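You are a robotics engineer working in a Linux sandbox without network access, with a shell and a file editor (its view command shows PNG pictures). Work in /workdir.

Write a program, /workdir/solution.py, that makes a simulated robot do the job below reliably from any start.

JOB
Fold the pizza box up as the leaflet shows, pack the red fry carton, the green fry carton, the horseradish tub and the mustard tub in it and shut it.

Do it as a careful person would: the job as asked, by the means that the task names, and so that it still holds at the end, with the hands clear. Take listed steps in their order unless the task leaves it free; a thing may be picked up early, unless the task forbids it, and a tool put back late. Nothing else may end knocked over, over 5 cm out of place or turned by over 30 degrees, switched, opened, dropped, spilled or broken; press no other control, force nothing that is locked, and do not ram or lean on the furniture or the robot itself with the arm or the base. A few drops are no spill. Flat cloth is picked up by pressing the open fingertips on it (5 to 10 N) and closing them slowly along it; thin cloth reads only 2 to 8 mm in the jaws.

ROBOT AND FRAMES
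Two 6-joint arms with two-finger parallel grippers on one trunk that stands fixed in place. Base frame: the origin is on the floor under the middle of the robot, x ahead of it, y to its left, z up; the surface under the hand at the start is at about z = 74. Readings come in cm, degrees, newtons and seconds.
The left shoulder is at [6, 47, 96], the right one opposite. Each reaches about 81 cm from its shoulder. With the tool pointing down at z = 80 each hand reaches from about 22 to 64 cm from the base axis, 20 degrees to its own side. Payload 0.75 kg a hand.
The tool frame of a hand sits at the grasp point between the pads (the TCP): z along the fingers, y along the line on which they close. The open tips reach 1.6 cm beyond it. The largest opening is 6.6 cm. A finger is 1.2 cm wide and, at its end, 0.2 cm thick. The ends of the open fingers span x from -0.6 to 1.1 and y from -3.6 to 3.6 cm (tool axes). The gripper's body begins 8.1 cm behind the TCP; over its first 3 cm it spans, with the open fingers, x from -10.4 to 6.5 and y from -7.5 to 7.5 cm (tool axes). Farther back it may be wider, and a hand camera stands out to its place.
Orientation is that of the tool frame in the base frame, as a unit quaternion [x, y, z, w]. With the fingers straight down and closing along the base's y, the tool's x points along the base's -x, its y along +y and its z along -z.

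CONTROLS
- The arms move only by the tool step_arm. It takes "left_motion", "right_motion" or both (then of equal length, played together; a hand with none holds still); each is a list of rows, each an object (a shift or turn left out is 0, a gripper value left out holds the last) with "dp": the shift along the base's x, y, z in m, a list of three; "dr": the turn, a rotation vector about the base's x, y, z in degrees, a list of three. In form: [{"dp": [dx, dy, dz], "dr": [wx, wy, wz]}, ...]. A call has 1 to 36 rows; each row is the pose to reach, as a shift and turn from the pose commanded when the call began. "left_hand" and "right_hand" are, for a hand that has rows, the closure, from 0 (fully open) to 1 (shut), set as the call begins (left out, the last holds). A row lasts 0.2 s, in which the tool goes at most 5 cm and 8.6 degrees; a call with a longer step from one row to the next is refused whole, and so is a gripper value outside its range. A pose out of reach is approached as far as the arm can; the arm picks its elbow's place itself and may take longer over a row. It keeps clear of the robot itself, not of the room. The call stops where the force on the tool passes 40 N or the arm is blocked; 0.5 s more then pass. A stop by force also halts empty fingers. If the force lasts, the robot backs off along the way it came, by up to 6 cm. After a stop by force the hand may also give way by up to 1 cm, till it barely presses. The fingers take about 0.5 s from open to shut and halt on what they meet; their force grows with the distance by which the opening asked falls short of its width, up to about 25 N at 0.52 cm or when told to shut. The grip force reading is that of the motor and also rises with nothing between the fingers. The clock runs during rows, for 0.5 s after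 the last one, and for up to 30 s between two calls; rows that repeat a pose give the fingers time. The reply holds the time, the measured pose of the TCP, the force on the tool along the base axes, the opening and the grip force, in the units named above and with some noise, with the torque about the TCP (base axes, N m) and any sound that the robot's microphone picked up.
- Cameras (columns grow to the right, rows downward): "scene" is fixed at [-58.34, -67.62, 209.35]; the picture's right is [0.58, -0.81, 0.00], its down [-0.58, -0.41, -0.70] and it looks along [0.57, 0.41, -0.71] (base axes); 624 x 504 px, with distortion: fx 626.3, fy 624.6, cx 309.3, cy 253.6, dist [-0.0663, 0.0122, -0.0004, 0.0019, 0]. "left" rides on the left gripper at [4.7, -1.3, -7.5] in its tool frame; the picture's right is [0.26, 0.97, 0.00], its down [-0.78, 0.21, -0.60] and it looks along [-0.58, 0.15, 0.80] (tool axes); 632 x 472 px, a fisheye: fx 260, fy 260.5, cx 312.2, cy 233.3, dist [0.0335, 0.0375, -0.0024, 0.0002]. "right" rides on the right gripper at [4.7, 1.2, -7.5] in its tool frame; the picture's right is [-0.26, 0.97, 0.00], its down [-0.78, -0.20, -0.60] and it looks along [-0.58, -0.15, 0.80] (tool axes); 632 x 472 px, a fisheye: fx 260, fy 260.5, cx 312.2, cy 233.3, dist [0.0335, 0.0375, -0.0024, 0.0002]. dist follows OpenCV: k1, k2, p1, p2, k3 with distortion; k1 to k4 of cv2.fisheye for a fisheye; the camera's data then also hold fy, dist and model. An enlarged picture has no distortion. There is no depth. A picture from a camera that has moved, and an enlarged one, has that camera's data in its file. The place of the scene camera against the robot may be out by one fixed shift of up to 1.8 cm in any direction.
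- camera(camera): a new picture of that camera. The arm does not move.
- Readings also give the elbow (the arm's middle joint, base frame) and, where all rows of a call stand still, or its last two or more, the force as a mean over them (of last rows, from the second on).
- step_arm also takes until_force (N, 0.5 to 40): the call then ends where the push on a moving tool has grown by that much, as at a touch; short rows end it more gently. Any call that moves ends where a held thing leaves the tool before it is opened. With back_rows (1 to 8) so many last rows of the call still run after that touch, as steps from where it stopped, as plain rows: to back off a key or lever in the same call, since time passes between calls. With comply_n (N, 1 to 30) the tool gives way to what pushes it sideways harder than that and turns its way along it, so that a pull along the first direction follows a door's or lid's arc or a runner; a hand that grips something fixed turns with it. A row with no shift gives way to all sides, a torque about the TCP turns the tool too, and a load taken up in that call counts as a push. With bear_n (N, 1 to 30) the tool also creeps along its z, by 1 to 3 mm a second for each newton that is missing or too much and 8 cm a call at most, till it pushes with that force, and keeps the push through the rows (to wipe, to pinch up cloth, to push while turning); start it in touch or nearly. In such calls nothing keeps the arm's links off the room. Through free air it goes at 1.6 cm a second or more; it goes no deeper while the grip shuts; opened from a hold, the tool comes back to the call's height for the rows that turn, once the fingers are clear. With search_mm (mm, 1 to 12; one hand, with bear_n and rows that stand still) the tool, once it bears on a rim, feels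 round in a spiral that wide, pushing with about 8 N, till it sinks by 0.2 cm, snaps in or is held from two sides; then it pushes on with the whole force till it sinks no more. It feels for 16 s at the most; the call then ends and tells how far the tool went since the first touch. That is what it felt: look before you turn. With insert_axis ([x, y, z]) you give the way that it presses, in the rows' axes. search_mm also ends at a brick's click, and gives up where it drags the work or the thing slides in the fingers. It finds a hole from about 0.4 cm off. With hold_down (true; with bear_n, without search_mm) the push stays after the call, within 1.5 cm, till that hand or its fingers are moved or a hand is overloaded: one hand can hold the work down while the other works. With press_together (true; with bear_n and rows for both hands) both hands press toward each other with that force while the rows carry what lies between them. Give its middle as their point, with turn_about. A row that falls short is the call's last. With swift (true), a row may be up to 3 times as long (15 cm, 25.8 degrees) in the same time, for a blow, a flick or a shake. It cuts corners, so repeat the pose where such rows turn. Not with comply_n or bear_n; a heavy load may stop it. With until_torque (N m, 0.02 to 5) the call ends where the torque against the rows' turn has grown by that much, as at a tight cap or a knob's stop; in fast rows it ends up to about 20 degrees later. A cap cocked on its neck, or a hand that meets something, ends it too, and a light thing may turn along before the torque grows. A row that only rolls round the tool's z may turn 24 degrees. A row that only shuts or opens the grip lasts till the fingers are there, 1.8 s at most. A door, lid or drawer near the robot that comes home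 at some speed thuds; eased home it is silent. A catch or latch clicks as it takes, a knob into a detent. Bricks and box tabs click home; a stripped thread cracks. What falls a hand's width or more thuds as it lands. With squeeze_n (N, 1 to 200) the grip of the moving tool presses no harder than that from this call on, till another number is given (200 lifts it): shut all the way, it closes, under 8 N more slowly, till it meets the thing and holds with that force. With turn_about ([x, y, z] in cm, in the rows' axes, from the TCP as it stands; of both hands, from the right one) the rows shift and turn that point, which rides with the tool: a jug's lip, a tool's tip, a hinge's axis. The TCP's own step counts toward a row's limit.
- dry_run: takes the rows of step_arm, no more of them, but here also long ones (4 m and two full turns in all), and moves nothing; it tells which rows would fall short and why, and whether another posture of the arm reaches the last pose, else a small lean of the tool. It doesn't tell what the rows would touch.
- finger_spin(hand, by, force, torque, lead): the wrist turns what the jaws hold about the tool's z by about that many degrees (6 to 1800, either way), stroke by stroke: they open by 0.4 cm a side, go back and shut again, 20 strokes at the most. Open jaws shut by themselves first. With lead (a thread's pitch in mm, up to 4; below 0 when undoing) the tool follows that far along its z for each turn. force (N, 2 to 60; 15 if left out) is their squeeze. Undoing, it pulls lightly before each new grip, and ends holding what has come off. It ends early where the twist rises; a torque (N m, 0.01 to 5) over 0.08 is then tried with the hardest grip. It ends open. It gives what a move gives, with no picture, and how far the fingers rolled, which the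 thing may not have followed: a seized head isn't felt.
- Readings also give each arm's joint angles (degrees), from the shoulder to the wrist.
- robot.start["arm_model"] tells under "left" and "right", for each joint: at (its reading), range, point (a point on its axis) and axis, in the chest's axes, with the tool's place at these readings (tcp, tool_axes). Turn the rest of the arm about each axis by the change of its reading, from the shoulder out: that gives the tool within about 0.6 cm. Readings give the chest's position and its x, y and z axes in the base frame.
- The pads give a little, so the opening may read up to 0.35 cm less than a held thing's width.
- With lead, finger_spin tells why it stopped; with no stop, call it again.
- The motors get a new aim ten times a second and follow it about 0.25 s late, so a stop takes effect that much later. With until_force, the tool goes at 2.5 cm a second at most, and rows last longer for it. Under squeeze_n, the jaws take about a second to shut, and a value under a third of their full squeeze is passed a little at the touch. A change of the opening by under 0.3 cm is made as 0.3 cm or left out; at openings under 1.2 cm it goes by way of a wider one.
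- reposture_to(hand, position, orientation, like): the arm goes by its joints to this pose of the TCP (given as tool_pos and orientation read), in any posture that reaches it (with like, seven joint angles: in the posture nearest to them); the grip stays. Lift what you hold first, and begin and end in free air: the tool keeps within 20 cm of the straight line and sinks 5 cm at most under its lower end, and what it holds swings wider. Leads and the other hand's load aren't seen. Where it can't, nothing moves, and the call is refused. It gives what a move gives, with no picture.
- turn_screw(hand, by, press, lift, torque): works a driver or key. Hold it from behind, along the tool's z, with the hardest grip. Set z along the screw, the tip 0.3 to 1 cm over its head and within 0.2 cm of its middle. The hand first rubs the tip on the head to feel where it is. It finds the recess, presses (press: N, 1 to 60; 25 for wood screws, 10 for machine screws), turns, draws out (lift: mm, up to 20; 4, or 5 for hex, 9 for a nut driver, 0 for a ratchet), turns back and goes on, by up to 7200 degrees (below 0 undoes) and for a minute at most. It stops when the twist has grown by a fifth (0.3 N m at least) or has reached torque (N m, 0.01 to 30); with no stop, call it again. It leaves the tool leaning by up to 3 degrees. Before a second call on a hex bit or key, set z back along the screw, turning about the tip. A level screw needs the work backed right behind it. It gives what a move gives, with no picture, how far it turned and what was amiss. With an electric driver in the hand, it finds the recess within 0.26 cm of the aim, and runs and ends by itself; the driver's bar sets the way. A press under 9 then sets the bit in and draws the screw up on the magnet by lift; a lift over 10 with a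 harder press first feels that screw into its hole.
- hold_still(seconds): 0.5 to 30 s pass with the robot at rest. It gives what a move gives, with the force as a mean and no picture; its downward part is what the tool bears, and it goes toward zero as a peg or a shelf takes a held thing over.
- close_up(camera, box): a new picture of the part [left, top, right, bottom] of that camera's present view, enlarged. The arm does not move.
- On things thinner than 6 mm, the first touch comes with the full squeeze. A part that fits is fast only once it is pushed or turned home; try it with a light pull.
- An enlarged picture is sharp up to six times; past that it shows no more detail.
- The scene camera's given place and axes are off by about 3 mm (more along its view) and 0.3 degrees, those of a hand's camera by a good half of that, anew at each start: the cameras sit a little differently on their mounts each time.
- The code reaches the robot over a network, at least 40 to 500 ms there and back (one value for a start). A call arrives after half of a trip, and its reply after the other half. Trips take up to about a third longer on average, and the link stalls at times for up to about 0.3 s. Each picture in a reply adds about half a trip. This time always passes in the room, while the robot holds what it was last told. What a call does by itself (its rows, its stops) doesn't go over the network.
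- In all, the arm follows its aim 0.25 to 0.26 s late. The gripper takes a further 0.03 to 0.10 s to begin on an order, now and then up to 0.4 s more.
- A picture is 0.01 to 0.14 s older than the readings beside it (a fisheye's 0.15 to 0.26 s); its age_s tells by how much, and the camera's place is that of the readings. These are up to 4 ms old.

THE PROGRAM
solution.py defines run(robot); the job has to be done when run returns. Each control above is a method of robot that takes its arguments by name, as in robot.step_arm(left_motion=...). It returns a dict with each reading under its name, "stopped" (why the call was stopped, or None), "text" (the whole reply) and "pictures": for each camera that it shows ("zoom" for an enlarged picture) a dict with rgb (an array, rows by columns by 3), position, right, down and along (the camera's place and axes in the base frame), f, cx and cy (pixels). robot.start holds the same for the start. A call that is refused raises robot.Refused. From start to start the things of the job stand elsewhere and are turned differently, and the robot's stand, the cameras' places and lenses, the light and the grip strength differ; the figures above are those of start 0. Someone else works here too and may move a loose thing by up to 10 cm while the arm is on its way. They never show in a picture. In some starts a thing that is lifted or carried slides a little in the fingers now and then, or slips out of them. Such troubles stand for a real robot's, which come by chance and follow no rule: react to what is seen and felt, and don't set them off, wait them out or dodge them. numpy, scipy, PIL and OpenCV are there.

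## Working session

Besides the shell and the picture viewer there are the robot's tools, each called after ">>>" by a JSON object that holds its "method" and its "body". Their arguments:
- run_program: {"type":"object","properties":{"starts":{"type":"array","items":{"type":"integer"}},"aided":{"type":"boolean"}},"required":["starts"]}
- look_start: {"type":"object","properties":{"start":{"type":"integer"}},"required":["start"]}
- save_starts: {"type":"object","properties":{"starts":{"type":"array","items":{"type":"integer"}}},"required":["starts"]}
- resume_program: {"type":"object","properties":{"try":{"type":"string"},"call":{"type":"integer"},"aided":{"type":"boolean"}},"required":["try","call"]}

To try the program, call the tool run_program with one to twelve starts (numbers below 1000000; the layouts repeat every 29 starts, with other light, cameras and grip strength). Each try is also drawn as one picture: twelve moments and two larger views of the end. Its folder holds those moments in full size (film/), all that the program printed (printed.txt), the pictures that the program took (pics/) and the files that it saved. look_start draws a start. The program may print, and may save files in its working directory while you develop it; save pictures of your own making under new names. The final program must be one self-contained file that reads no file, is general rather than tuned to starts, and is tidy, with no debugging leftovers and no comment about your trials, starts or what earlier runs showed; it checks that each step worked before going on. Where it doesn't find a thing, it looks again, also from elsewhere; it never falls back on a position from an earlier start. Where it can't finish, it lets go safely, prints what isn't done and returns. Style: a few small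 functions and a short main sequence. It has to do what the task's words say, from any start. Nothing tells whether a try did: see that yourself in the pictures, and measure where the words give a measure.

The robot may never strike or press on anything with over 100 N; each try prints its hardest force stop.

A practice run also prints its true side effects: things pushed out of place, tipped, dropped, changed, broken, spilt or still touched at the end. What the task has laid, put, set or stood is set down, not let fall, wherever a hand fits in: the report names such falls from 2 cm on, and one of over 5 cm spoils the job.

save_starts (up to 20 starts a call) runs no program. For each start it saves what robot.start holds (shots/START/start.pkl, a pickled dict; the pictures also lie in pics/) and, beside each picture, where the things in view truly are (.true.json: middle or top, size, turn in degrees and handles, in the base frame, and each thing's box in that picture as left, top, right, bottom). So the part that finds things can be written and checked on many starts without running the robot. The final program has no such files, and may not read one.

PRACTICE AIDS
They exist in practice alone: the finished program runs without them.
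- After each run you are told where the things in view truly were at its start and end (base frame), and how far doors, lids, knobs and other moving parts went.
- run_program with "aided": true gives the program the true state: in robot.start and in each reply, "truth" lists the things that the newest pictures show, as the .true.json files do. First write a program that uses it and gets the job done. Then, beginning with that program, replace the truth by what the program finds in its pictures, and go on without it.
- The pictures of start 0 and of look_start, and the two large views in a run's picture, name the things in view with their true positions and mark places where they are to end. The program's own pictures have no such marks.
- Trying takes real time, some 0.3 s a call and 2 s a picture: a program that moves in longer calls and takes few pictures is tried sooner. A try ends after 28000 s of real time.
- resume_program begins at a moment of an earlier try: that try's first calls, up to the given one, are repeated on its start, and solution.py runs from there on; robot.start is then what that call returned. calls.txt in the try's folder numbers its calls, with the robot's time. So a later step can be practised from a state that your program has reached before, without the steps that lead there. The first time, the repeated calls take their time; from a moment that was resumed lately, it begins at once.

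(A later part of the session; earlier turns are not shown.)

>>> {"method": "run_program", "body": {"starts": [174,176,177,179,181,186,188,190,191,192,195,196], "aided": true}}

```text
start 174: the program ran to its end; ended at 1153 s after 608 calls; force stops 0; side effects: none; picture: runs/088_start174/film.png
truly, at the start (base frame, cm): pizza box middle [44.7, 14.6, 74.1], turned 149.0 degrees; red fry carton middle [31.7, -28.6, 75.2], turned -10.0 degrees; pizza box inside top [44.6, 14.4, 74.3], turned 149.0 degrees; green fry carton middle [43.8, -28.6, 75.2], turned -162.0 degrees; horseradish tub middle [46.6, 41.4, 75.3], turned -18.0 degrees; mustard tub middle [34.0, 41.5, 75.3], turned -146.0 degrees; pizza box lid middle [32.5, -6.2, 74.1], turned to 0.0 degrees (shut 90.0, open 0.0); pizza box back wall middle [38.5, 4.0, 74.1], turned to -0.0 degrees (shut 90.0, open 0.0); pizza box left lid wing middle [41.6, -12.0, 74.1], turned to 0.0 degrees (shut 90.0, open 0.0); pizza box right lid wing middle [23.0, -1.0, 74.1], turned to 0.0 degrees (shut 90.0, open 0.0); pizza box lid flap middle [26.7, -16.0, 74.1], turned to 0.0 degrees (shut 90.0, open 0.0); pizza box left back ear middle [48.7, -2.0, 74.1], turned to 0.0 degrees (shut 90.0, open 0.0); pizza box right back ear middle [28.3, 10.0, 74.1], turned to 0.0 degrees (shut 90.0, open 0.0); pizza box right side middle [34.5, 20.6, 74.1], turned to 0.0 degrees (shut 90.0, open 0.0); pizza box right front ear middle [40.8, 31.1, 74.1], turned to -0.0 degrees (shut 90.0, open 0.0); pizza box left side middle [54.9, 8.6, 74.1], turned to 0.0 degrees (shut 90.0, open 0.0)
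truly, at the end (base frame, cm): pizza box middle [35.4, 4.3, 74.1], turned -175.0 degrees; pizza box inside top [35.4, 4.1, 74.3], turned -175.0 degrees; blue peg tin middle [42.0, -46.0, 75.5], turned -90.0 degrees; pizza box wall top middle [34.6, 13.6, 79.5], turned to 80.2 degrees (shut 90.0, open 0.0); clothes peg middle [41.0, -55.5, 74.5], turned -90.0 degrees; pizza box front wall middle [34.5, 13.9, 76.8], turned to 89.6 degrees (shut 90.0, open 0.0); pizza box inner wall middle [34.6, 13.2, 77.0], turned to 98.9 degrees (shut 90.0, open 0.0); breaded fry middle [37.3, 61.7, 75.3], turned -93.0 degrees; breaded fry middle [37.3, 66.9, 75.3], turned -89.0 degrees; pizza box right back ear middle [30.0, -5.6, 76.8], turned to 89.8 degrees (shut 90.0, open 0.0); pizza box back wall middle [36.3, -5.5, 76.8], turned to 87.8 degrees (shut 90.0, open 0.0); breaded fry middle [50.7, 61.7, 75.3], turned -89.0 degrees; pizza box lid middle [35.5, 3.6, 79.1], turned to 94.3 degrees (shut 90.0, open 0.0); pizza box right side middle [26.3, 3.4, 76.8], turned to 89.6 degrees (shut 90.0, open 0.0); pizza box right lid wing middle [27.1, 3.1, 77.0], turned to 98.2 degrees (shut 90.0, open 0.0); breaded fry middle [37.3, 72.1, 75.3], turned -92.0 degrees
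truly, parts that move: pizza box lid turns from 90 (shut) to 0 (open) degrees: 0 at the start, -7 to 94.3 on the way, 94.3 at the end; pizza box back wall turns from 90 (shut) to 0 (open) degrees: -0 at the start, -0 to 90.8 on the way, 87.8 at the end; pizza box left lid wing turns from 90 (shut) to 0 (open) degrees: 0 at the start, -0.4 to 172 on the way, 98.2 at the end; pizza box right lid wing turns from 90 (shut) to 0 (open) degrees: 0 at the start, 0 to 172 on the way, 98.2 at the end; pizza box lid flap turns from 90 (shut) to 0 (open) degrees: 0 at the start, -21.5 to 114.2 on the way, 85.6 at the end; pizza box left back ear turns from 90 (shut) to 0 (open) degrees: 0 at the start, -21 to 171.8 on the way, 89.7 at the end; pizza box right back ear turns from 90 (shut) to 0 (open) degrees: 0 at the start, -40.5 to 172 on the way, 89.8 at the end; pizza box right side turns from 90 (shut) to 0 (open) degrees: 0 at the start, 0 to 149.7 on the way, 89.6 at the end

start 176: the program ran to its end; ended at 1263 s after 685 calls; force stops 1, the hardest at 47 N; side effects: none; picture: runs/088_start176/film.png
truly, at the start (base frame, cm): pizza box middle [43.4, 19.7, 74.1], turned 178.0 degrees; red fry carton middle [29.6, -24.0, 75.2], turned 162.0 degrees; pizza box inside top [43.4, 19.5, 74.3], turned 178.0 degrees; green fry carton middle [55.1, -21.2, 75.2], turned 137.0 degrees; horseradish tub middle [57.0, 51.5, 75.3], turned -121.0 degrees; mustard tub middle [25.1, 50.8, 75.3], turned 114.0 degrees; pizza box inner wall middle [44.1, 37.9, 74.1], turned to -0.0 degrees (shut 90.0, open 0.0); pizza box wall top middle [44.0, 35.0, 74.1], turned to -0.0 degrees (shut 90.0, open 0.0); pizza box front wall middle [43.9, 32.0, 74.1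], turned to -0.0 degrees (shut 90.0, open 0.0); pizza box right front ear middle [32.1, 32.4, 74.1], turned to -0.0 degrees (shut 90.0, open 0.0); pizza box right lid wing middle [31.6, -4.4, 74.1], turned to 0.0 degrees (shut 90.0, open 0.0); pizza box left front ear middle [55.7, 31.4, 74.1], turned to -0.0 degrees (shut 90.0, open 0.0); pizza box right back ear middle [31.1, 7.9, 74.1], turned to 0.0 degrees (shut 90.0, open 0.0); pizza box right side middle [31.6, 20.1, 74.1], turned to 0.0 degrees (shut 90.0, open 0.0); pizza box lid middle [42.4, -4.5, 74.1], turned to 0.0 degrees (shut 90.0, open 0.0); pizza box back wall middle [42.9, 7.3, 74.1], turned to -0.0 degrees (shut 90.0, open 0.0)
truly, at the end (base frame, cm): pizza box middle [35.6, 4.1, 74.1], turned -173.0 degrees; pizza box inside top [35.6, 3.9, 74.3], turned -173.0 degrees; blue peg tin middle [37.0, -41.0, 75.5], turned -90.0 degrees; clothes peg middle [36.0, -50.5, 74.5], turned -90.0 degrees; pizza box wall top middle [34.5, 13.3, 79.5], turned to 81.5 degrees (shut 90.0, open 0.0); pizza box right front ear middle [28.3, 12.6, 76.8], turned to 89.6 degrees (shut 90.0, open 0.0); pizza box front wall middle [34.4, 13.7, 76.8], turned to 89.5 degrees (shut 90.0, open 0.0); pizza box inner wall middle [34.5, 13.0, 76.9], turned to 97.7 degrees (shut 90.0, open 0.0); pizza box lid flap middle [34.6, 12.5, 76.6], turned to 85.6 degrees (shut 90.0, open 0.0); breaded fry middle [32.3, 66.7, 75.3], turned -93.0 degrees; pizza box right back ear middle [30.5, -6.0, 76.8], turned to 89.8 degrees (shut 90.0, open 0.0); pizza box back wall middle [36.8, -5.6, 76.8], turned to 87.8 degrees (shut 90.0, open 0.0); red napkin middle [58.1, -47.4, 75.8], its own corners [[59.9, -48.1, 74.8], [63.3, -55.5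, 75.0], [55.9, -58.9, 74.1], [47.9, -37.2, 74.1]], 33% lying open; breaded fry middle [32.3, 71.9, 75.3], turned -89.0 degrees; pizza box lid middle [35.7, 3.4, 79.1], turned to 94.3 degrees (shut 90.0, open 0.0); breaded fry middle [45.7, 66.7, 75.3], turned -89.0 degrees
truly, parts that move: pizza box inner wall turns from 90 (shut) to 0 (open) degrees: -0 at the start, -0 to 109.6 on the way, 97.7 at the end; pizza box wall top turns from 90 (shut) to 0 (open) degrees: -0 at the start, -0 to 95.9 on the way, 81.5 at the end; pizza box front wall turns from 90 (shut) to 0 (open) degrees: -0 at the start, -0.2 to 90.5 on the way, 89.5 at the end; pizza box right front ear turns from 90 (shut) to 0 (open) degrees: -0 at the start, -46.6 to 154.4 on the way, 89.6 at the end; pizza box right lid wing turns from 90 (shut) to 0 (open) degrees: 0 at the start, -0.1 to 172 on the way, 97.9 at the end; pizza box left front ear turns from 90 (shut) to 0 (open) degrees: -0 at the start, -31.2 to 152.4 on the way, 89.6 at the end; pizza box right back ear turns from 90 (shut) to 0 (open) degrees: 0 at the start, -46.6 to 172 on the way, 89.8 at the end; pizza box right side turns from 90 (shut) to 0 (open) degrees: 0 at the start, 0 to 151.3 on the way, 88.8 at the end

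start 177: the program ran to its end; ended at 1439 s after 714 calls; force stops 1, the hardest at 40 N; side effects: none; picture: runs/088_start177/film.png
truly, at the start (base frame, cm): pizza box middle [37.3, 16.7, 74.1], turned 163.0 degrees; red fry carton middle [32.6, -28.2, 75.2], turned -12.0 degrees; pizza box inside top [37.2, 16.5, 74.3], turned 163.0 degrees; green fry carton middle [70.9, -26.2, 75.2], turned 141.0 degrees; horseradish tub middle [69.6, 35.2, 75.3], turned -70.0 degrees; mustard tub middle [57.7, 44.4, 75.3], turned -173.0 degrees; pizza box front wall middle [40.9, 28.5, 74.1], turned to -0.0 degrees (shut 90.0, open 0.0); pizza box right side middle [26.0, 20.1, 74.1], turned to 0.0 degrees (shut 90.0, open 0.0); pizza box wall top middle [41.7, 31.3, 74.1], turned to -0.0 degrees (shut 90.0, open 0.0); pizza box right front ear middle [29.5, 31.8, 74.1], turned to -0.0 degrees (shut 90.0, open 0.0); pizza box inner wall middle [42.6, 34.2, 74.1], turned to -0.0 degrees (shut 90.0, open 0.0); pizza box left side middle [48.6, 13.3, 74.1], turned to 0.0 degrees (shut 90.0, open 0.0); pizza box left front ear middle [52.1, 25.0, 74.1], turned to -0.0 degrees (shut 90.0, open 0.0); pizza box back wall middle [33.7, 4.9, 74.1], turned to -0.0 degrees (shut 90.0, open 0.0); pizza box lid middle [30.3, -6.4, 74.1], turned to -0.0 degrees (shut 90.0, open 0.0); pizza box right back ear middle [22.4, 8.4, 74.1], turned to 0.0 degrees (shut 90.0, open 0.0)
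truly, at the end (base frame, cm): pizza box middle [35.6, 3.5, 74.1], turned -170.0 degrees; pizza box inside top [35.6, 3.3, 74.3], turned -170.0 degrees; blue peg tin middle [42.0, -46.0, 75.5], turned -90.0 degrees; pizza box wall top middle [34.0, 12.7, 79.5], turned to 80.7 degrees (shut 90.0, open 0.0); clothes peg middle [41.0, -55.5, 74.5], turned -90.0 degrees; pizza box front wall middle [33.9, 13.0, 76.8], turned to 89.5 degrees (shut 90.0, open 0.0); breaded fry middle [37.3, 61.7, 75.3], turned -93.0 degrees; pizza box inner wall middle [34.1, 12.3, 76.9], turned to 98.4 degrees (shut 90.0, open 0.0); pizza box lid flap middle [34.1, 11.9, 76.6], turned to 85.5 degrees (shut 90.0, open 0.0); breaded fry middle [37.3, 66.9, 75.3], turned -89.0 degrees; pizza box right back ear middle [31.0, -6.8, 76.8], turned to 89.6 degrees (shut 90.0, open 0.0); pizza box back wall middle [37.2, -6.1, 76.8], turned to 87.8 degrees (shut 90.0, open 0.0); breaded fry middle [50.7, 61.7, 75.3], turned -89.0 degrees; pizza box lid middle [35.7, 2.8, 79.1], turned to 94.3 degrees (shut 90.0, open 0.0); breaded fry middle [37.3, 72.1, 75.3], turned -92.0 degrees; pizza box right side middle [26.5, 2.0, 76.8], turned to 89.6 degrees (shut 90.0, open 0.0)
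truly, parts that move: pizza box front wall turns from 90 (shut) to 0 (open) degrees: -0 at the start, -0.2 to 90.3 on the way, 89.5 at the end; pizza box right side turns from 90 (shut) to 0 (open) degrees: 0 at the start, 0 to 149.5 on the way, 89.6 at the end; pizza box wall top turns from 90 (shut) to 0 (open) degrees: -0 at the start, -0.1 to 96.8 on the way, 80.7 at the end; pizza box right front ear turns from 90 (shut) to 0 (open) degrees: -0 at the start, -39.4 to 150.3 on the way, 89.6 at the end; pizza box inner wall turns from 90 (shut) to 0 (open) degrees: -0 at the start, -0.5 to 109.8 on the way, 98.4 at the end; pizza box left side turns from 90 (shut) to 0 (open) degrees: 0 at the start, 0 to 146.8 on the way, 89.6 at the end; pizza box left front ear turns from 90 (shut) to 0 (open) degrees: -0 at the start, -27.9 to 151.7 on the way, 89.6 at the end; pizza box back wall turns from 90 (shut) to 0 (open) degrees: -0 at the start, -0 to 90.7 on the way, 87.8 at the end

start 179: the program ran to its end; ended at 1293 s after 710 calls; force stops 0; side effects: none; picture: runs/088_start179/film.png
truly, at the start (base frame, cm): pizza box middle [41.1, 10.1, 74.1], turned -168.0 degrees; red fry carton middle [51.9, -34.3, 75.2], turned -29.0 degrees; pizza box inside top [41.2, 9.9, 74.3], turned -168.0 degrees; green fry carton middle [68.0, -22.2, 75.2], turned 116.0 degrees; horseradish tub middle [34.0, 35.9, 75.3], turned -116.0 degrees; mustard tub middle [47.6, 41.4, 75.3], turned 103.0 degrees; pizza box front wall middle [38.6, 22.1, 74.1], turned to -0.0 degrees (shut 90.0, open 0.0); pizza box wall top middle [38.0, 25.1, 74.1], turned to -0.0 degrees (shut 90.0, open 0.0); pizza box inner wall middle [37.4, 27.9, 74.1], turned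 to -0.0 degrees (shut 90.0, open 0.0); pizza box right front ear middle [27.1, 19.6, 74.1], turned to -0.0 degrees (shut 90.0, open 0.0); pizza box left front ear middle [50.2, 24.5, 74.1], turned to -0.0 degrees (shut 90.0, open 0.0); pizza box right side middle [29.6, 7.6, 74.1], turned to 0.0 degrees (shut 90.0, open 0.0); pizza box left side middle [52.7, 12.5, 74.1], turned to 0.0 degrees (shut 90.0, open 0.0); pizza box right back ear middle [32.1, -4.3, 74.1], turned to 0.0 degrees (shut 90.0, open 0.0); pizza box right lid wing middle [35.6, -16.1, 74.1], turned to 0.0 degrees (shut 90.0, open 0.0); pizza box back wall middle [43.7, -2.0, 74.1], turned to -0.0 degrees (shut 90.0, open 0.0)
truly, at the end (base frame, cm): pizza box middle [35.9, 3.1, 74.1], turned -175.0 degrees; pizza box inside top [35.9, 2.9, 74.3], turned -175.0 degrees; pizza box wall top middle [35.0, 12.4, 79.5], turned to 80.9 degrees (shut 90.0, open 0.0); blue peg tin middle [47.0, -51.0, 75.5], turned -90.0 degrees; breaded fry middle [42.3, 56.7, 75.3], turned -93.0 degrees; pizza box front wall middle [35.0, 12.8, 76.8], turned to 89.5 degrees (shut 90.0, open 0.0); pizza box inner wall middle [35.1, 12.0, 76.9], turned to 98.2 degrees (shut 90.0, open 0.0); breaded fry middle [42.3, 61.9, 75.3], turned -89.0 degrees; pizza box right back ear middle [30.6, -6.8, 76.8], turned to 90.0 degrees (shut 90.0, open 0.0); pizza box back wall middle [36.8, -6.6, 76.8], turned to 87.8 degrees (shut 90.0, open 0.0); breaded fry middle [42.3, 67.1, 75.3], turned -92.0 degrees; pizza box lid middle [36.0, 2.4, 79.1], turned to 94.2 degrees (shut 90.0, open 0.0); pizza box right side middle [26.8, 2.3, 76.8], turned to 89.6 degrees (shut 90.0, open 0.0); pizza box right lid wing middle [27.5,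 1.9, 77.0], turned to 97.1 degrees (shut 90.0, open 0.0); breaded fry middle [55.7, 56.7, 75.3], turned -89.0 degrees; steel fry tray middle [49.0, 64.5, 74.6], turned -90.0 degrees
truly, parts that move: pizza box front wall turns from 90 (shut) to 0 (open) degrees: -0 at the start, -0.3 to 90.5 on the way, 89.5 at the end; pizza box wall top turns from 90 (shut) to 0 (open) degrees: -0 at the start, -0.1 to 97.6 on the way, 80.9 at the end; pizza box inner wall turns from 90 (shut) to 0 (open) degrees: -0 at the start, -0 to 109.2 on the way, 98.2 at the end; pizza box right front ear turns from 90 (shut) to 0 (open) degrees: -0 at the start, -68.9 to 151 on the way, 89.6 at the end; pizza box left front ear turns from 90 (shut) to 0 (open) degrees: -0 at the start, -37.3 to 150.6 on the way, 89.6 at the end; pizza box right side turns from 90 (shut) to 0 (open) degrees: 0 at the start, 0 to 157.9 on the way, 89.6 at the end; pizza box left side turns from 90 (shut) to 0 (open) degrees: 0 at the start, 0 to 149 on the way, 89.6 at the end; pizza box right back ear turns from 90 (shut) to 0 (open) degrees: 0 at the start, -68.8 to 172 on the way, 90 at the end

start 181: the program ran to its end; ended at 1085 s after 583 calls; force stops 1, the hardest at 40 N; side effects: none; picture: runs/088_start181/film.png
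truly, at the start (base frame, cm): pizza box middle [41.7, 9.4, 74.1], turned 177.0 degrees; red fry carton middle [42.0, -34.7, 75.2], turned 66.0 degrees; pizza box inside top [41.7, 9.3, 74.3], turned 177.0 degrees; green fry carton middle [73.6, -26.4, 75.2], turned -144.0 degrees; horseradish tub middle [42.8, 44.9, 75.3], turned 29.0 degrees; mustard tub middle [56.5, 46.0, 75.3], turned 98.0 degrees; pizza box inner wall middle [42.5, 27.7, 74.1], turned to -0.0 degrees (shut 90.0, open 0.0); pizza box wall top middle [42.4, 24.7, 74.1], turned to -0.0 degrees (shut 90.0, open 0.0); pizza box front wall middle [42.3, 21.8, 74.1], turned to -0.0 degrees (shut 90.0, open 0.0); pizza box right front ear middle [30.5, 22.2, 74.1], turned to -0.0 degrees (shut 90.0, open 0.0); pizza box right lid wing middle [29.8, -14.5, 74.1], turned to 0.0 degrees (shut 90.0, open 0.0); pizza box lid middle [40.6, -14.7, 74.1], turned to 0.0 degrees (shut 90.0, open 0.0); pizza box right back ear middle [29.4, -2.3, 74.1], turned to 0.0 degrees (shut 90.0, open 0.0); pizza box back wall middle [41.2, -2.9, 74.1], turned to -0.0 degrees (shut 90.0, open 0.0); pizza box left front ear middle [54.0, 21.2, 74.1], turned to -0.0 degrees (shut 90.0, open 0.0); pizza box right side middle [29.9, 10.0, 74.1], turned to 0.0 degrees (shut 90.0, open 0.0)
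truly, at the end (base frame, cm): pizza box middle [36.4, 3.6, 74.1], turned -174.0 degrees; pizza box inside top [36.4, 3.4, 74.3], turned -174.0 degrees; pizza box wall top middle [35.4, 12.9, 79.5], turned to 80.7 degrees (shut 90.0, open 0.0); breaded fry middle [42.3, 56.7, 75.3], turned -93.0 degrees; blue peg tin middle [47.0, -51.0, 75.5], turned -90.0 degrees; pizza box right front ear middle [29.2, 12.2, 76.8], turned to 89.6 degrees (shut 90.0, open 0.0); pizza box front wall middle [35.4, 13.2, 76.8], turned to 89.5 degrees (shut 90.0, open 0.0); pizza box inner wall middle [35.5, 12.5, 76.9], turned to 98.4 degrees (shut 90.0, open 0.0); breaded fry middle [42.3, 61.9, 75.3], turned -89.0 degrees; clothes peg middle [46.0, -60.5, 74.5], turned -90.0 degrees; pizza box right back ear middle [31.1, -6.4, 76.8], turned to 89.5 degrees (shut 90.0, open 0.0); breaded fry middle [42.3, 67.1, 75.3], turned -92.0 degrees; pizza box back wall middle [37.4, -6.1, 76.8], turned to 88.3 degrees (shut 90.0, open 0.0); breaded fry middle [55.7, 56.7, 75.3], turned -89.0 degrees; pizza box lid middle [36.4, 2.9, 79.1], turned to 93.8 degrees (shut 90.0, open 0.0); pizza box right side middle [27.3, 2.6, 76.8], turned to 89.6 degrees (shut 90.0, open 0.0)
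truly, parts that move: pizza box inner wall turns from 90 (shut) to 0 (open) degrees: -0 at the start, -0 to 109.3 on the way, 98.4 at the end; pizza box wall top turns from 90 (shut) to 0 (open) degrees: -0 at the start, -0 to 96.5 on the way, 80.7 at the end; pizza box front wall turns from 90 (shut) to 0 (open) degrees: -0 at the start, -0.2 to 90.5 on the way, 89.5 at the end; pizza box right front ear turns from 90 (shut) to 0 (open) degrees: -0 at the start, -55 to 152 on the way, 89.6 at the end; pizza box right lid wing turns from 90 (shut) to 0 (open) degrees: 0 at the start, 0 to 172 on the way, 98.3 at the end; pizza box lid turns from 90 (shut) to 0 (open) degrees: 0 at the start, -7.4 to 93.8 on the way, 93.8 at the end; pizza box right back ear turns from 90 (shut) to 0 (open) degrees: 0 at the start, -55 to 172 on the way, 89.5 at the end; pizza box back wall turns from 90 (shut) to 0 (open) degrees: -0 at the start, -0 to 90.7 on the way, 88.3 at the end

start 186: the program ran to its end; ended at 1120 s after 598 calls; force stops 0; side effects: none; picture: runs/088_start186/film.png
truly, at the start (base frame, cm): pizza box middle [32.7, 16.4, 74.1], turned -169.0 degrees; red fry carton middle [29.1, -25.0, 75.2], turned -156.0 degrees; pizza box inside top [32.7, 16.2, 74.3], turned -169.0 degrees; green fry carton middle [52.4, -21.5, 75.2], turned 24.0 degrees; horseradish tub middle [44.3, 47.4, 75.3], turned 135.0 degrees; mustard tub middle [32.2, 43.5, 75.3], turned -103.0 degrees; pizza box lid middle [37.4, -7.3, 74.1], turned to 0.0 degrees (shut 90.0, open 0.0); pizza box right lid wing middle [26.9, -9.7, 74.1], turned to 0.0 degrees (shut 90.0, open 0.0); pizza box back wall middle [35.1, 4.3, 74.1], turned to -0.0 degrees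 (shut 90.0, open 0.0); pizza box left lid wing middle [48.1, -5.5, 74.1], turned to 0.0 degrees (shut 90.0, open 0.0); pizza box lid flap middle [39.7, -18.4, 74.1], turned to 0.0 degrees (shut 90.0, open 0.0); pizza box right back ear middle [23.5, 2.0, 74.1], turned to 0.0 degrees (shut 90.0, open 0.0); pizza box left back ear middle [46.7, 6.7, 74.1], turned to 0.0 degrees (shut 90.0, open 0.0); pizza box inner wall middle [29.1, 34.3, 74.1], turned to -0.0 degrees (shut 90.0, open 0.0); pizza box wall top middle [29.7, 31.4, 74.1], turned to -0.0 degrees (shut 90.0, open 0.0); pizza box front wall middle [30.2, 28.5, 74.1], turned to -0.0 degrees (shut 90.0, open 0.0)
truly, at the end (base frame, cm): pizza box middle [35.6, 3.4, 74.1], turned -173.0 degrees; pizza box inside top [35.6, 3.2, 74.3], turned -173.0 degrees; blue peg tin middle [37.0, -41.0, 75.5], turned -90.0 degrees; clothes peg middle [36.0, -50.5, 74.5], turned -90.0 degrees; pizza box wall top middle [34.4, 12.7, 79.5], turned to 81.0 degrees (shut 90.0, open 0.0); pizza box front wall middle [34.3, 13.0, 76.8], turned to 89.5 degrees (shut 90.0, open 0.0); pizza box right front ear middle [28.2, 11.9, 76.8], turned to 89.6 degrees (shut 90.0, open 0.0); pizza box inner wall middle [34.4, 12.3, 76.9], turned to 98.2 degrees (shut 90.0, open 0.0); pizza box lid flap middle [34.5, 11.9, 77.5], turned to 88.0 degrees (shut 90.0, open 0.0); breaded fry middle [32.3, 66.7, 75.3], turned -93.0 degrees; pizza box right back ear middle [30.6, -6.6, 76.8], turned to 90.0 degrees (shut 90.0, open 0.0); pizza box back wall middle [36.8, -6.3, 76.8], turned to 87.6 degrees (shut 90.0, open 0.0); red napkin middle [58.1, -47.4, 75.8], its own corners [[59.9, -48.1, 74.8], [63.3, -55.4, 75.0], [56.0, -58.9, 74.1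], [48.0, -37.2, 74.1]], 33% lying open; pizza box lid middle [35.7, 2.7, 79.6], turned to 91.6 degrees (shut 90.0, open 0.0); breaded fry middle [32.3, 71.9, 75.3], turned -89.0 degrees; breaded fry middle [45.7, 66.7, 75.3], turned -89.0 degrees
truly, parts that move: pizza box lid turns from 90 (shut) to 0 (open) degrees: 0 at the start, -7.5 to 91.6 on the way, 91.6 at the end; pizza box right lid wing turns from 90 (shut) to 0 (open) degrees: 0 at the start, -0.2 to 172 on the way, 97.6 at the end; pizza box back wall turns from 90 (shut) to 0 (open) degrees: -0 at the start, -0 to 90.7 on the way, 87.6 at the end; pizza box left lid wing turns from 90 (shut) to 0 (open) degrees: 0 at the start, 0 to 172 on the way, 97.7 at the end; pizza box lid flap turns from 90 (shut) to 0 (open) degrees: 0 at the start, -23.5 to 115.5 on the way, 88 at the end; pizza box right back ear turns from 90 (shut) to 0 (open) degrees: 0 at the start, -52.2 to 172 on the way, 90 at the end; pizza box left back ear turns from 90 (shut) to 0 (open) degrees: 0 at the start, -27.4 to 167.3 on the way, 89.4 at the end; pizza box inner wall turns from 90 (shut) to 0 (open) degrees: -0 at the start, -0 to 109.7 on the way, 98.2 at the end

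start 188: the program ran to its end; ended at 1202 s after 581 calls; force stops 0; side effects: none; picture: runs/088_start188/film.png
truly, at the start (base frame, cm): pizza box middle [39.5, 9.2, 74.1], turned 158.0 degrees; red fry carton middle [39.3, -31.8, 75.2], turned 99.0 degrees; pizza box inside top [39.5, 9.0, 74.3], turned 158.0 degrees; green fry carton middle [54.0, -30.0, 75.2], turned -122.0 degrees; horseradish tub middle [31.6, 38.3, 75.3], turned -159.0 degrees; mustard tub middle [38.8, 46.3, 75.3], turned -174.0 degrees; pizza box right front ear middle [33.2, 25.0, 74.1], turned to -0.0 degrees (shut 90.0, open 0.0); pizza box front wall middle [44.2, 20.6, 74.1], turned to -0.0 degrees (shut 90.0, open 0.0); pizza box back wall middle [34.9, -2.2, 74.1], turned to -0.0 degrees (shut 90.0, open 0.0); pizza box wall top middle [45.3, 23.4, 74.1], turned to -0.0 degrees (shut 90.0, open 0.0); pizza box lid middle [30.4, -13.2, 74.1], turned to 0.0 degrees (shut 90.0, open 0.0); pizza box inner wall middle [46.4, 26.1, 74.1], turned to -0.0 degrees (shut 90.0, open 0.0); pizza box right side middle [28.6, 13.6, 74.1], turned to 0.0 degrees (shut 90.0, open 0.0); pizza box left lid wing middle [40.3, -17.6, 74.1], turned to 0.0 degrees (shut 90.0, open 0.0); pizza box left back ear middle [45.8, -6.6, 74.1], turned to 0.0 degrees (shut 90.0, open 0.0); pizza box right lid wing middle [20.3, -9.4, 74.1], turned to 0.0 degrees (shut 90.0, open 0.0)
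truly, at the end (base frame, cm): pizza box middle [36.2, 5.0, 74.1], turned -173.0 degrees; pizza box inside top [36.2, 4.8, 74.3], turned -173.0 degrees; blue peg tin middle [42.0, -46.0, 75.5], turned -90.0 degrees; pizza box wall top middle [35.0, 14.2, 79.5], turned to 80.7 degrees (shut 90.0, open 0.0); clothes peg middle [41.0, -55.5, 74.5], turned -90.0 degrees; pizza box front wall middle [35.0, 14.6, 76.8], turned to 89.5 degrees (shut 90.0, open 0.0); pizza box inner wall middle [35.1, 13.9, 76.9], turned to 98.5 degrees (shut 90.0, open 0.0); pizza box lid flap middle [35.1, 13.4, 77.4], turned to 88.1 degrees (shut 90.0, open 0.0); breaded fry middle [37.3, 61.7, 75.3], turned -93.0 degrees; breaded fry middle [37.3, 66.9, 75.3], turned -89.0 degrees; pizza box right back ear middle [31.1, -5.1, 76.8], turned to 89.5 degrees (shut 90.0, open 0.0); pizza box lid middle [36.3, 4.3, 79.5], turned to 91.7 degrees (shut 90.0, open 0.0); pizza box right lid wing middle [27.9, 3.6, 77.5], turned to 97.7 degrees (shut 90.0, open 0.0); pizza box right side middle [27.1, 3.8, 76.8], turned to 89.2 degrees (shut 90.0, open 0.0); breaded fry middle [50.7, 61.7, 75.3], turned -89.0 degrees; pizza box back wall middle [37.4, -4.7, 76.8], turned to 87.8 degrees (shut 90.0, open 0.0)
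truly, parts that move: pizza box right front ear turns from 90 (shut) to 0 (open) degrees: -0 at the start, -41.9 to 153.3 on the way, 89.6 at the end; pizza box front wall turns from 90 (shut) to 0 (open) degrees: -0 at the start, -0.2 to 90.4 on the way, 89.5 at the end; pizza box back wall turns from 90 (shut) to 0 (open) degrees: -0 at the start, -0 to 90.7 on the way, 87.8 at the end; pizza box wall top turns from 90 (shut) to 0 (open) degrees: -0 at the start, -0 to 97.3 on the way, 80.7 at the end; pizza box lid turns from 90 (shut) to 0 (open) degrees: 0 at the start, -8.8 to 91.7 on the way, 91.7 at the end; pizza box inner wall turns from 90 (shut) to 0 (open) degrees: -0 at the start, -0 to 109.1 on the way, 98.5 at the end; pizza box right side turns from 90 (shut) to 0 (open) degrees: 0 at the start, 0 to 150.1 on the way, 89.2 at the end; pizza box left lid wing turns from 90 (shut) to 0 (open) degrees: 0 at the start, 0 to 172 on the way, 97.9 at the end

start 190: the program ran to its end; ended at 1126 s after 584 calls; force stops 1, the hardest at 40 N; side effects: none; picture: runs/088_start190/film.png
truly, at the start (base frame, cm): pizza box middle [47.6, 21.5, 74.1], turned -170.0 degrees; red fry carton middle [38.8, -31.7, 75.2], turned 160.0 degrees; pizza box inside top [47.6, 21.4, 74.3], turned -170.0 degrees; green fry carton middle [63.5, -25.5, 75.2], turned -92.0 degrees; horseradish tub middle [43.5, 48.3, 75.3], turned -44.0 degrees; mustard tub middle [60.4, 47.1, 75.3], turned -104.0 degrees; pizza box right front ear middle [33.9, 31.6, 74.1], turned to -0.0 degrees (shut 90.0, open 0.0); pizza box right side middle [35.9, 19.5, 74.1], turned to 0.0 degrees (shut 90.0, open 0.0); pizza box front wall middle [45.5, 33.7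, 74.1], turned to -0.0 degrees (shut 90.0, open 0.0); pizza box wall top middle [45.0, 36.6, 74.1], turned to -0.0 degrees (shut 90.0, open 0.0); pizza box inner wall middle [44.5, 39.5, 74.1], turned to -0.0 degrees (shut 90.0, open 0.0); pizza box right back ear middle [38.0, 7.5, 74.1], turned to 0.0 degrees (shut 90.0, open 0.0); pizza box right lid wing middle [41.1, -4.4, 74.1], turned to 0.0 degrees (shut 90.0, open 0.0); pizza box left front ear middle [57.1, 35.6, 74.1], turned to -0.0 degrees (shut 90.0, open 0.0); pizza box lid middle [51.7, -2.2, 74.1], turned to 0.0 degrees (shut 90.0, open 0.0); pizza box back wall middle [49.7, 9.4, 74.1], turned to -0.0 degrees (shut 90.0, open 0.0)
truly, at the end (base frame, cm): pizza box middle [35.9, 4.1, 74.1], turned -172.0 degrees; pizza box inside top [35.9, 3.9, 74.3], turned -172.0 degrees; pizza box wall top middle [34.7, 13.3, 79.5], turned to 80.5 degrees (shut 90.0, open 0.0); blue peg tin middle [47.0, -46.0, 75.5], turned -90.0 degrees; pizza box right front ear middle [28.5, 12.5, 76.8], turned to 89.6 degrees (shut 90.0, open 0.0); pizza box front wall middle [34.6, 13.7, 76.8], turned to 89.5 degrees (shut 90.0, open 0.0); pizza box inner wall middle [34.7, 13.0, 77.0], turned to 98.6 degrees (shut 90.0, open 0.0); pizza box lid flap middle [34.8, 12.5, 77.4], turned to 88.7 degrees (shut 90.0, open 0.0); clothes peg middle [46.0, -55.5, 74.5], turned -90.0 degrees; breaded fry middle [42.3, 61.7, 75.3], turned -93.0 degrees; pizza box right back ear middle [31.0, -6.0, 76.8], turned to 89.5 degrees (shut 90.0, open 0.0); breaded fry middle [42.3, 66.9, 75.3], turned -89.0 degrees; pizza box back wall middle [37.2, -5.6, 76.8], turned to 88.3 degrees (shut 90.0, open 0.0); pizza box lid middle [36.0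, 3.4, 79.5], turned to 91.1 degrees (shut 90.0, open 0.0); pizza box right lid wing middle [27.6, 2.7, 77.5], turned to 98.1 degrees (shut 90.0, open 0.0); pizza box right side middle [26.8, 2.8, 76.8], turned to 89.2 degrees (shut 90.0, open 0.0)
truly, parts that move: pizza box right front ear turns from 90 (shut) to 0 (open) degrees: -0 at the start, -48.2 to 154.7 on the way, 89.6 at the end; pizza box right side turns from 90 (shut) to 0 (open) degrees: 0 at the start, 0 to 151.7 on the way, 89.2 at the end; pizza box front wall turns from 90 (shut) to 0 (open) degrees: -0 at the start, -0.3 to 90.5 on the way, 89.5 at the end; pizza box wall top turns from 90 (shut) to 0 (open) degrees: -0 at the start, -0 to 96.5 on the way, 80.5 at the end; pizza box inner wall turns from 90 (shut) to 0 (open) degrees: -0 at the start, -0.1 to 109.5 on the way, 98.6 at the end; pizza box right back ear turns from 90 (shut) to 0 (open) degrees: 0 at the start, -48.1 to 172 on the way, 89.5 at the end; pizza box right lid wing turns from 90 (shut) to 0 (open) degrees: 0 at the start, -0.2 to 172 on the way, 98.1 at the end; pizza box left front ear turns from 90 (shut) to 0 (open) degrees: -0 at the start, -27.9 to 152 on the way, 89.6 at the end

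start 191: the program ran to its end; ended at 1025 s after 526 calls; force stops 0; side effects: none; picture: runs/088_start191/film.png
truly, at the start (base frame, cm): pizza box middle [47.1, 7.2, 74.1], turned 180.0 degrees; red fry carton middle [38.3, -42.6, 75.2], turned -58.0 degrees; pizza box inside top [47.1, 7.0, 74.3], turned 180.0 degrees; green fry carton middle [52.8, -42.8, 75.2], turned -122.0 degrees; horseradish tub middle [56.7, 33.4, 75.3], turned 106.0 degrees; mustard tub middle [71.0, 19.5, 75.3], turned 4.0 degrees; pizza box right side middle [35.3, 7.3, 74.1], turned to 0.0 degrees (shut 90.0, open 0.0); pizza box right front ear middle [35.4, 19.5, 74.1], turned to -0.0 degrees (shut 90.0, open 0.0); pizza box front wall middle [47.2, 19.5, 74.1], turned to -0.0 degrees (shut 90.0, open 0.0); pizza box wall top middle [47.2, 22.5, 74.1], turned to -0.0 degrees (shut 90.0, open 0.0); pizza box inner wall middle [47.3, 25.4, 74.1], turned to -0.0 degrees (shut 90.0, open 0.0); pizza box right lid wing middle [36.1, -17.2, 74.1], turned to 0.0 degrees (shut 90.0, open 0.0); pizza box right back ear middle [35.2, -5.0, 74.1], turned to 0.0 degrees (shut 90.0, open 0.0); pizza box back wall middle [47.0, -5.1, 74.1], turned to -0.0 degrees (shut 90.0, open 0.0); pizza box left side middle [58.9, 7.1, 74.1], turned to 0.0 degrees (shut 90.0, open 0.0); pizza box left front ear middle [59.0, 19.3, 74.1], turned to -0.0 degrees (shut 90.0, open 0.0)
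truly, at the end (base frame, cm): pizza box middle [36.0, 3.7, 74.1], turned -173.0 degrees; red fry carton middle [37.2, -2.7, 75.5], turned -83.0 degrees; pizza box inside top [36.0, 3.6, 74.3], turned -173.0 degrees; green fry carton middle [36.3, 2.6, 75.5], turned -83.0 degrees; horseradish tub middle [39.0, 8.8, 75.6], turned 112.0 degrees; mustard tub middle [73.4, 12.2, 75.3], turned 8.0 degrees; pizza box lid flap middle [39.7, -25.7, 88.6], turned to 63.5 degrees (shut 90.0, open 0.0); pizza box right lid wing middle [30.3, -18.4, 83.7], turned to 97.8 degrees (shut 90.0, open 0.0); breaded fry middle [42.3, 46.7, 75.3], turned -93.0 degrees; pizza box lid middle [38.8, -18.1, 81.7], turned to -1.8 degrees (shut 90.0, open 0.0); breaded fry middle [42.3, 51.9, 75.3], turned -89.0 degrees; pizza box wall top middle [34.8, 13.0, 79.5], turned to 80.9 degrees (shut 90.0, open 0.0); pizza box front wall middle [34.8, 13.4, 76.8], turned to 89.5 degrees (shut 90.0, open 0.0); breaded fry middle [42.3, 57.1, 75.3], turned -92.0 degrees; pizza box left lid wing middle [47.0, -16.3, 83.7], turned to 97.1 degrees (shut 90.0, open 0.0); pizza box inner wall middle [34.9, 12.6, 76.9], turned to 98.2 degrees (shut 90.0, open 0.0)
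truly, parts that move: pizza box right side turns from 90 (shut) to 0 (open) degrees: 0 at the start, 0 to 151.7 on the way, 88.8 at the end; pizza box right front ear turns from 90 (shut) to 0 (open) degrees: -0 at the start, -48.2 to 152 on the way, 89.6 at the end; pizza box front wall turns from 90 (shut) to 0 (open) degrees: -0 at the start, -0.2 to 90.5 on the way, 89.5 at the end; pizza box wall top turns from 90 (shut) to 0 (open) degrees: -0 at the start, -0 to 97.3 on the way, 80.9 at the end; pizza box inner wall turns from 90 (shut) to 0 (open) degrees: -0 at the start, -0 to 109.6 on the way, 98.2 at the end; pizza box right lid wing turns from 90 (shut) to 0 (open) degrees: 0 at the start, 0 to 172 on the way, 97.8 at the end; pizza box right back ear turns from 90 (shut) to 0 (open) degrees: 0 at the start, -48.1 to 172 on the way, 88.7 at the end; pizza box back wall turns from 90 (shut) to 0 (open) degrees: -0 at the start, -0 to 90.7 on the way, 32.7 at the end
Stopped: no posture reaches the work. Not done: pack (mustard tub), shut (lid)

start 192: the program ran to its end; ended at 1092 s after 609 calls; force stops 1, the hardest at 40 N; side effects: none; picture: runs/088_start192/film.png
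truly, at the start (base frame, cm): pizza box middle [49.1, 20.7, 74.1], turned 165.0 degrees; red fry carton middle [44.9, -29.5, 75.2], turned 64.0 degrees; pizza box inside top [49.1, 20.5, 74.3], turned 165.0 degrees; green fry carton middle [59.1, -28.3, 75.2], turned 139.0 degrees; horseradish tub middle [47.8, 50.2, 75.3], turned -128.0 degrees; mustard tub middle [35.4, 41.0, 75.3], turned -158.0 degrees; pizza box right front ear middle [40.8, 35.5, 74.1], turned to -0.0 degrees (shut 90.0, open 0.0); pizza box front wall middle [52.2, 32.6, 74.1], turned to -0.0 degrees (shut 90.0, open 0.0); pizza box right lid wing middle [32.5, -0.2, 74.1], turned to 0.0 degrees (shut 90.0, open 0.0); pizza box wall top middle [53.0, 35.5, 74.1], turned to -0.0 degrees (shut 90.0, open 0.0); pizza box inner wall middle [53.8, 38.4, 74.1], turned to -0.0 degrees (shut 90.0, open 0.0); pizza box lid middle [43.0, -2.6, 74.1], turned to 0.0 degrees (shut 90.0, open 0.0); pizza box right side middle [37.7, 23.7, 74.1], turned to 0.0 degrees (shut 90.0, open 0.0); pizza box lid flap middle [40.1, -13.6, 74.1], turned to 0.0 degrees (shut 90.0, open 0.0); pizza box right back ear middle [34.6, 11.8, 74.1], turned to 0.0 degrees (shut 90.0, open 0.0); pizza box back wall middle [46.0, 8.8, 74.1], turned to -0.0 degrees (shut 90.0, open 0.0)
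truly, at the end (base frame, cm): pizza box middle [35.5, 3.1, 74.1], turned -173.0 degrees; pizza box inside top [35.5, 3.0, 74.3], turned -173.0 degrees; blue peg tin middle [47.0, -46.0, 75.5], turned -90.0 degrees; pizza box wall top middle [34.4, 12.4, 79.5], turned to 79.5 degrees (shut 90.0, open 0.0); pizza box front wall middle [34.4, 12.8, 76.8], turned to 89.6 degrees (shut 90.0, open 0.0); pizza box inner wall middle [34.5, 12.0, 77.0], turned to 99.6 degrees (shut 90.0, open 0.0); clothes peg middle [46.0, -55.5, 74.5], turned -90.0 degrees; breaded fry middle [42.3, 61.7, 75.3], turned -93.0 degrees; pizza box right back ear middle [30.4, -6.9, 76.8], turned to 89.7 degrees (shut 90.0, open 0.0); pizza box back wall middle [36.6, -6.6, 76.8], turned to 87.8 degrees (shut 90.0, open 0.0); breaded fry middle [42.3, 66.9, 75.3], turned -89.0 degrees; pizza box lid middle [35.6, 2.4, 79.1], turned to 94.3 degrees (shut 90.0, open 0.0); pizza box right side middle [26.4, 2.1, 76.8], turned to 89.7 degrees (shut 90.0, open 0.0); pizza box right lid wing middle [27.2, 1.8, 77.0], turned to 98.2 degrees (shut 90.0, open 0.0); breaded fry middle [55.7, 61.7, 75.3], turned -89.0 degrees; pizza box left side middle [44.6, 4.2, 76.8], turned to 89.7 degrees (shut 90.0, open 0.0)
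truly, parts that move: pizza box right front ear turns from 90 (shut) to 0 (open) degrees: -0 at the start, -36.4 to 154.6 on the way, 89.6 at the end; pizza box front wall turns from 90 (shut) to 0 (open) degrees: -0 at the start, -0.2 to 90.5 on the way, 89.6 at the end; pizza box right lid wing turns from 90 (shut) to 0 (open) degrees: 0 at the start, -0.2 to 172 on the way, 98.2 at the end; pizza box wall top turns from 90 (shut) to 0 (open) degrees: -0 at the start, -0 to 94.9 on the way, 79.5 at the end; pizza box inner wall turns from 90 (shut) to 0 (open) degrees: -0 at the start, -0 to 110.4 on the way, 99.6 at the end; pizza box lid turns from 90 (shut) to 0 (open) degrees: 0 at the start, -7 to 94.3 on the way, 94.3 at the end; pizza box right side turns from 90 (shut) to 0 (open) degrees: 0 at the start, 0 to 148.7 on the way, 89.7 at the end; pizza box lid flap turns from 90 (shut) to 0 (open) degrees: 0 at the start, -19.9 to 115.2 on the way, 85.6 at the end

start 195: the program ran to its end; ended at 1190 s after 635 calls; force stops 0; side effects: none; picture: runs/088_start195/film.png
truly, at the start (base frame, cm): pizza box middle [47.3, 10.6, 74.1], turned -171.0 degrees; red fry carton middle [45.9, -32.2, 75.2], turned 116.0 degrees; pizza box inside top [47.4, 10.4, 74.3], turned -171.0 degrees; green fry carton middle [74.9, -34.6, 75.2], turned 176.0 degrees; horseradish tub middle [33.5, 36.8, 75.3], turned 165.0 degrees; mustard tub middle [62.8, 39.2, 75.3], turned -115.0 degrees; pizza box right front ear middle [33.8, 21.0, 74.1], turned to -0.0 degrees (shut 90.0, open 0.0); pizza box right side middle [35.6, 8.8, 74.1], turned to 0.0 degrees (shut 90.0, open 0.0); pizza box right lid wing middle [40.3, -15.2, 74.1], turned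 to 0.0 degrees (shut 90.0, open 0.0); pizza box right back ear middle [37.5, -3.3, 74.1], turned to 0.0 degrees (shut 90.0, open 0.0); pizza box front wall middle [45.5, 22.8, 74.1], turned to -0.0 degrees (shut 90.0, open 0.0); pizza box wall top middle [45.1, 25.7, 74.1], turned to -0.0 degrees (shut 90.0, open 0.0); pizza box lid middle [50.9, -13.3, 74.1], turned to 0.0 degrees (shut 90.0, open 0.0); pizza box inner wall middle [44.6, 28.7, 74.1], turned to -0.0 degrees (shut 90.0, open 0.0); pizza box back wall middle [49.2, -1.6, 74.1], turned to -0.0 degrees (shut 90.0, open 0.0); pizza box lid flap middle [52.6, -24.5, 74.1], turned to 0.0 degrees (shut 90.0, open 0.0)
truly, at the end (base frame, cm): pizza box middle [35.9, 4.4, 74.1], turned -175.0 degrees; pizza box inside top [35.9, 4.2, 74.3], turned -175.0 degrees; pizza box wall top middle [35.1, 13.7, 79.5], turned to 80.5 degrees (shut 90.0, open 0.0); breaded fry middle [42.3, 56.7, 75.3], turned -93.0 degrees; pizza box front wall middle [35.0, 14.0, 76.8], turned to 89.5 degrees (shut 90.0, open 0.0); blue peg tin middle [47.0, -51.0, 75.5], turned -90.0 degrees; pizza box inner wall middle [35.1, 13.3, 77.0], turned to 98.6 degrees (shut 90.0, open 0.0); breaded fry middle [42.3, 61.9, 75.3], turned -89.0 degrees; pizza box right back ear middle [30.6, -5.5, 76.8], turned to 89.7 degrees (shut 90.0, open 0.0); breaded fry middle [42.3, 67.1, 75.3], turned -92.0 degrees; pizza box back wall middle [36.8, -5.3, 76.8], turned to 87.8 degrees (shut 90.0, open 0.0); pizza box right side middle [26.8, 3.5, 76.8], turned to 89.6 degrees (shut 90.0, open 0.0); pizza box lid middle [36.0, 3.7, 79.1], turned to 94.3 degrees (shut 90.0, open 0.0); pizza box right lid wing middle [27.6, 3.2, 77.0], turned to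 97.2 degrees (shut 90.0, open 0.0); breaded fry middle [55.7, 56.7, 75.3], turned -89.0 degrees; steel fry tray middle [49.0, 64.5, 74.6], turned -90.0 degrees
truly, parts that move: pizza box right front ear turns from 90 (shut) to 0 (open) degrees: -0 at the start, -53.9 to 154.3 on the way, 89.6 at the end; pizza box right side turns from 90 (shut) to 0 (open) degrees: 0 at the start, 0 to 153.4 on the way, 89.6 at the end; pizza box right lid wing turns from 90 (shut) to 0 (open) degrees: 0 at the start, -0.1 to 172 on the way, 97.2 at the end; pizza box right back ear turns from 90 (shut) to 0 (open) degrees: 0 at the start, -53.9 to 172 on the way, 89.7 at the end; pizza box front wall turns from 90 (shut) to 0 (open) degrees: -0 at the start, -0.2 to 90.5 on the way, 89.5 at the end; pizza box wall top turns from 90 (shut) to 0 (open) degrees: -0 at the start, -0.1 to 96.8 on the way, 80.5 at the end; pizza box lid turns from 90 (shut) to 0 (open) degrees: 0 at the start, -7.4 to 94.3 on the way, 94.3 at the end; pizza box inner wall turns from 90 (shut) to 0 (open) degrees: -0 at the start, -0.1 to 110 on the way, 98.6 at the end

start 196: the program ran to its end; ended at 1220 s after 634 calls; force stops 0; side effects: none; picture: runs/088_start196/film.png
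truly, at the start (base frame, cm): pizza box middle [50.5, -3.0, 74.1], turned 6.0 degrees; red fry carton middle [39.4, -33.1, 75.2], turned -135.0 degrees; pizza box inside top [50.5, -2.8, 74.3], turned 6.0 degrees; green fry carton middle [59.8, -27.6, 75.2], turned 72.0 degrees; horseradish tub middle [29.2, 39.3, 75.3], turned 91.0 degrees; mustard tub middle [65.6, 38.3, 75.3], turned 5.0 degrees; pizza box left side middle [38.8, -4.2, 74.1], turned to 0.0 degrees (shut 90.0, open 0.0); pizza box left front ear middle [40.1, -16.4, 74.1], turned to -0.0 degrees (shut 90.0, open 0.0); pizza box left lid wing middle [37.2, 20.2, 74.1], turned to 0.0 degrees (shut 90.0, open 0.0); pizza box left back ear middle [37.5, 7.9, 74.1], turned to 0.0 degrees (shut 90.0, open 0.0); pizza box front wall middle [51.9, -15.2, 74.1], turned to -0.0 degrees (shut 90.0, open 0.0); pizza box wall top middle [52.2, -18.2, 74.1], turned to -0.0 degrees (shut 90.0, open 0.0); pizza box inner wall middle [52.5, -21.1, 74.1], turned to -0.0 degrees (shut 90.0, open 0.0); pizza box lid middle [47.9, 21.0, 74.1], turned to 0.0 degrees (shut 90.0, open 0.0); pizza box back wall middle [49.2, 9.3, 74.1], turned to -0.0 degrees (shut 90.0, open 0.0); pizza box lid flap middle [46.7, 32.3, 74.1], turned to 0.0 degrees (shut 90.0, open 0.0)
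truly, at the end (base frame, cm): pizza box middle [36.5, -2.1, 74.1], turned -5.0 degrees; pizza box inside top [36.5, -2.0, 74.3], turned -5.0 degrees; blue peg tin middle [42.0, -46.0, 75.5], turned -90.0 degrees; clothes peg middle [41.0, -55.5, 74.5], turned -90.0 degrees; pizza box wall top middle [35.6, -11.4, 79.5], turned to 81.9 degrees (shut 90.0, open 0.0); breaded fry middle [37.3, 61.7, 75.3], turned -93.0 degrees; pizza box front wall middle [35.6, -11.8, 76.8], turned to 89.5 degrees (shut 90.0, open 0.0); pizza box inner wall middle [35.6, -11.1, 76.9], turned to 97.3 degrees (shut 90.0, open 0.0); pizza box left back ear middle [31.1, 7.7, 76.8], turned to 90.5 degrees (shut 90.0, open 0.0); breaded fry middle [37.3, 66.9, 75.3], turned -89.0 degrees; pizza box back wall middle [37.4, 7.6, 76.8], turned to 88.0 degrees (shut 90.0, open 0.0); breaded fry middle [50.7, 61.7, 75.3], turned -89.0 degrees; breaded fry middle [37.3, 72.1, 75.3], turned -92.0 degrees; pizza box lid middle [36.5, -1.4, 79.1], turned to 94.1 degrees (shut 90.0, open 0.0); pizza box left side middle [27.4, -1.3, 76.8], turned to 89.6 degrees (shut 90.0, open 0.0); steel fry tray middle [44.0, 69.5, 74.6], turned -90.0 degrees
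truly, parts that move: pizza box left side turns from 90 (shut) to 0 (open) degrees: 0 at the start, 0 to 152.3 on the way, 89.6 at the end; pizza box left front ear turns from 90 (shut) to 0 (open) degrees: -0 at the start, -50.3 to 150 on the way, 89.6 at the end; pizza box left lid wing turns from 90 (shut) to 0 (open) degrees: 0 at the start, -0.3 to 172 on the way, 97.6 at the end; pizza box left back ear turns from 90 (shut) to 0 (open) degrees: 0 at the start, -50.2 to 172 on the way, 90.5 at the end; pizza box front wall turns from 90 (shut) to 0 (open) degrees: -0 at the start, -0.2 to 90.4 on the way, 89.5 at the end; pizza box wall top turns from 90 (shut) to 0 (open) degrees: -0 at the start, -0.1 to 97.4 on the way, 81.9 at the end; pizza box inner wall turns from 90 (shut) to 0 (open) degrees: -0 at the start, -0 to 109.3 on the way, 97.3 at the end; pizza box lid turns from 90 (shut) to 0 (open) degrees: 0 at the start, -6.7 to 94.1 on the way, 94.1 at the end
```

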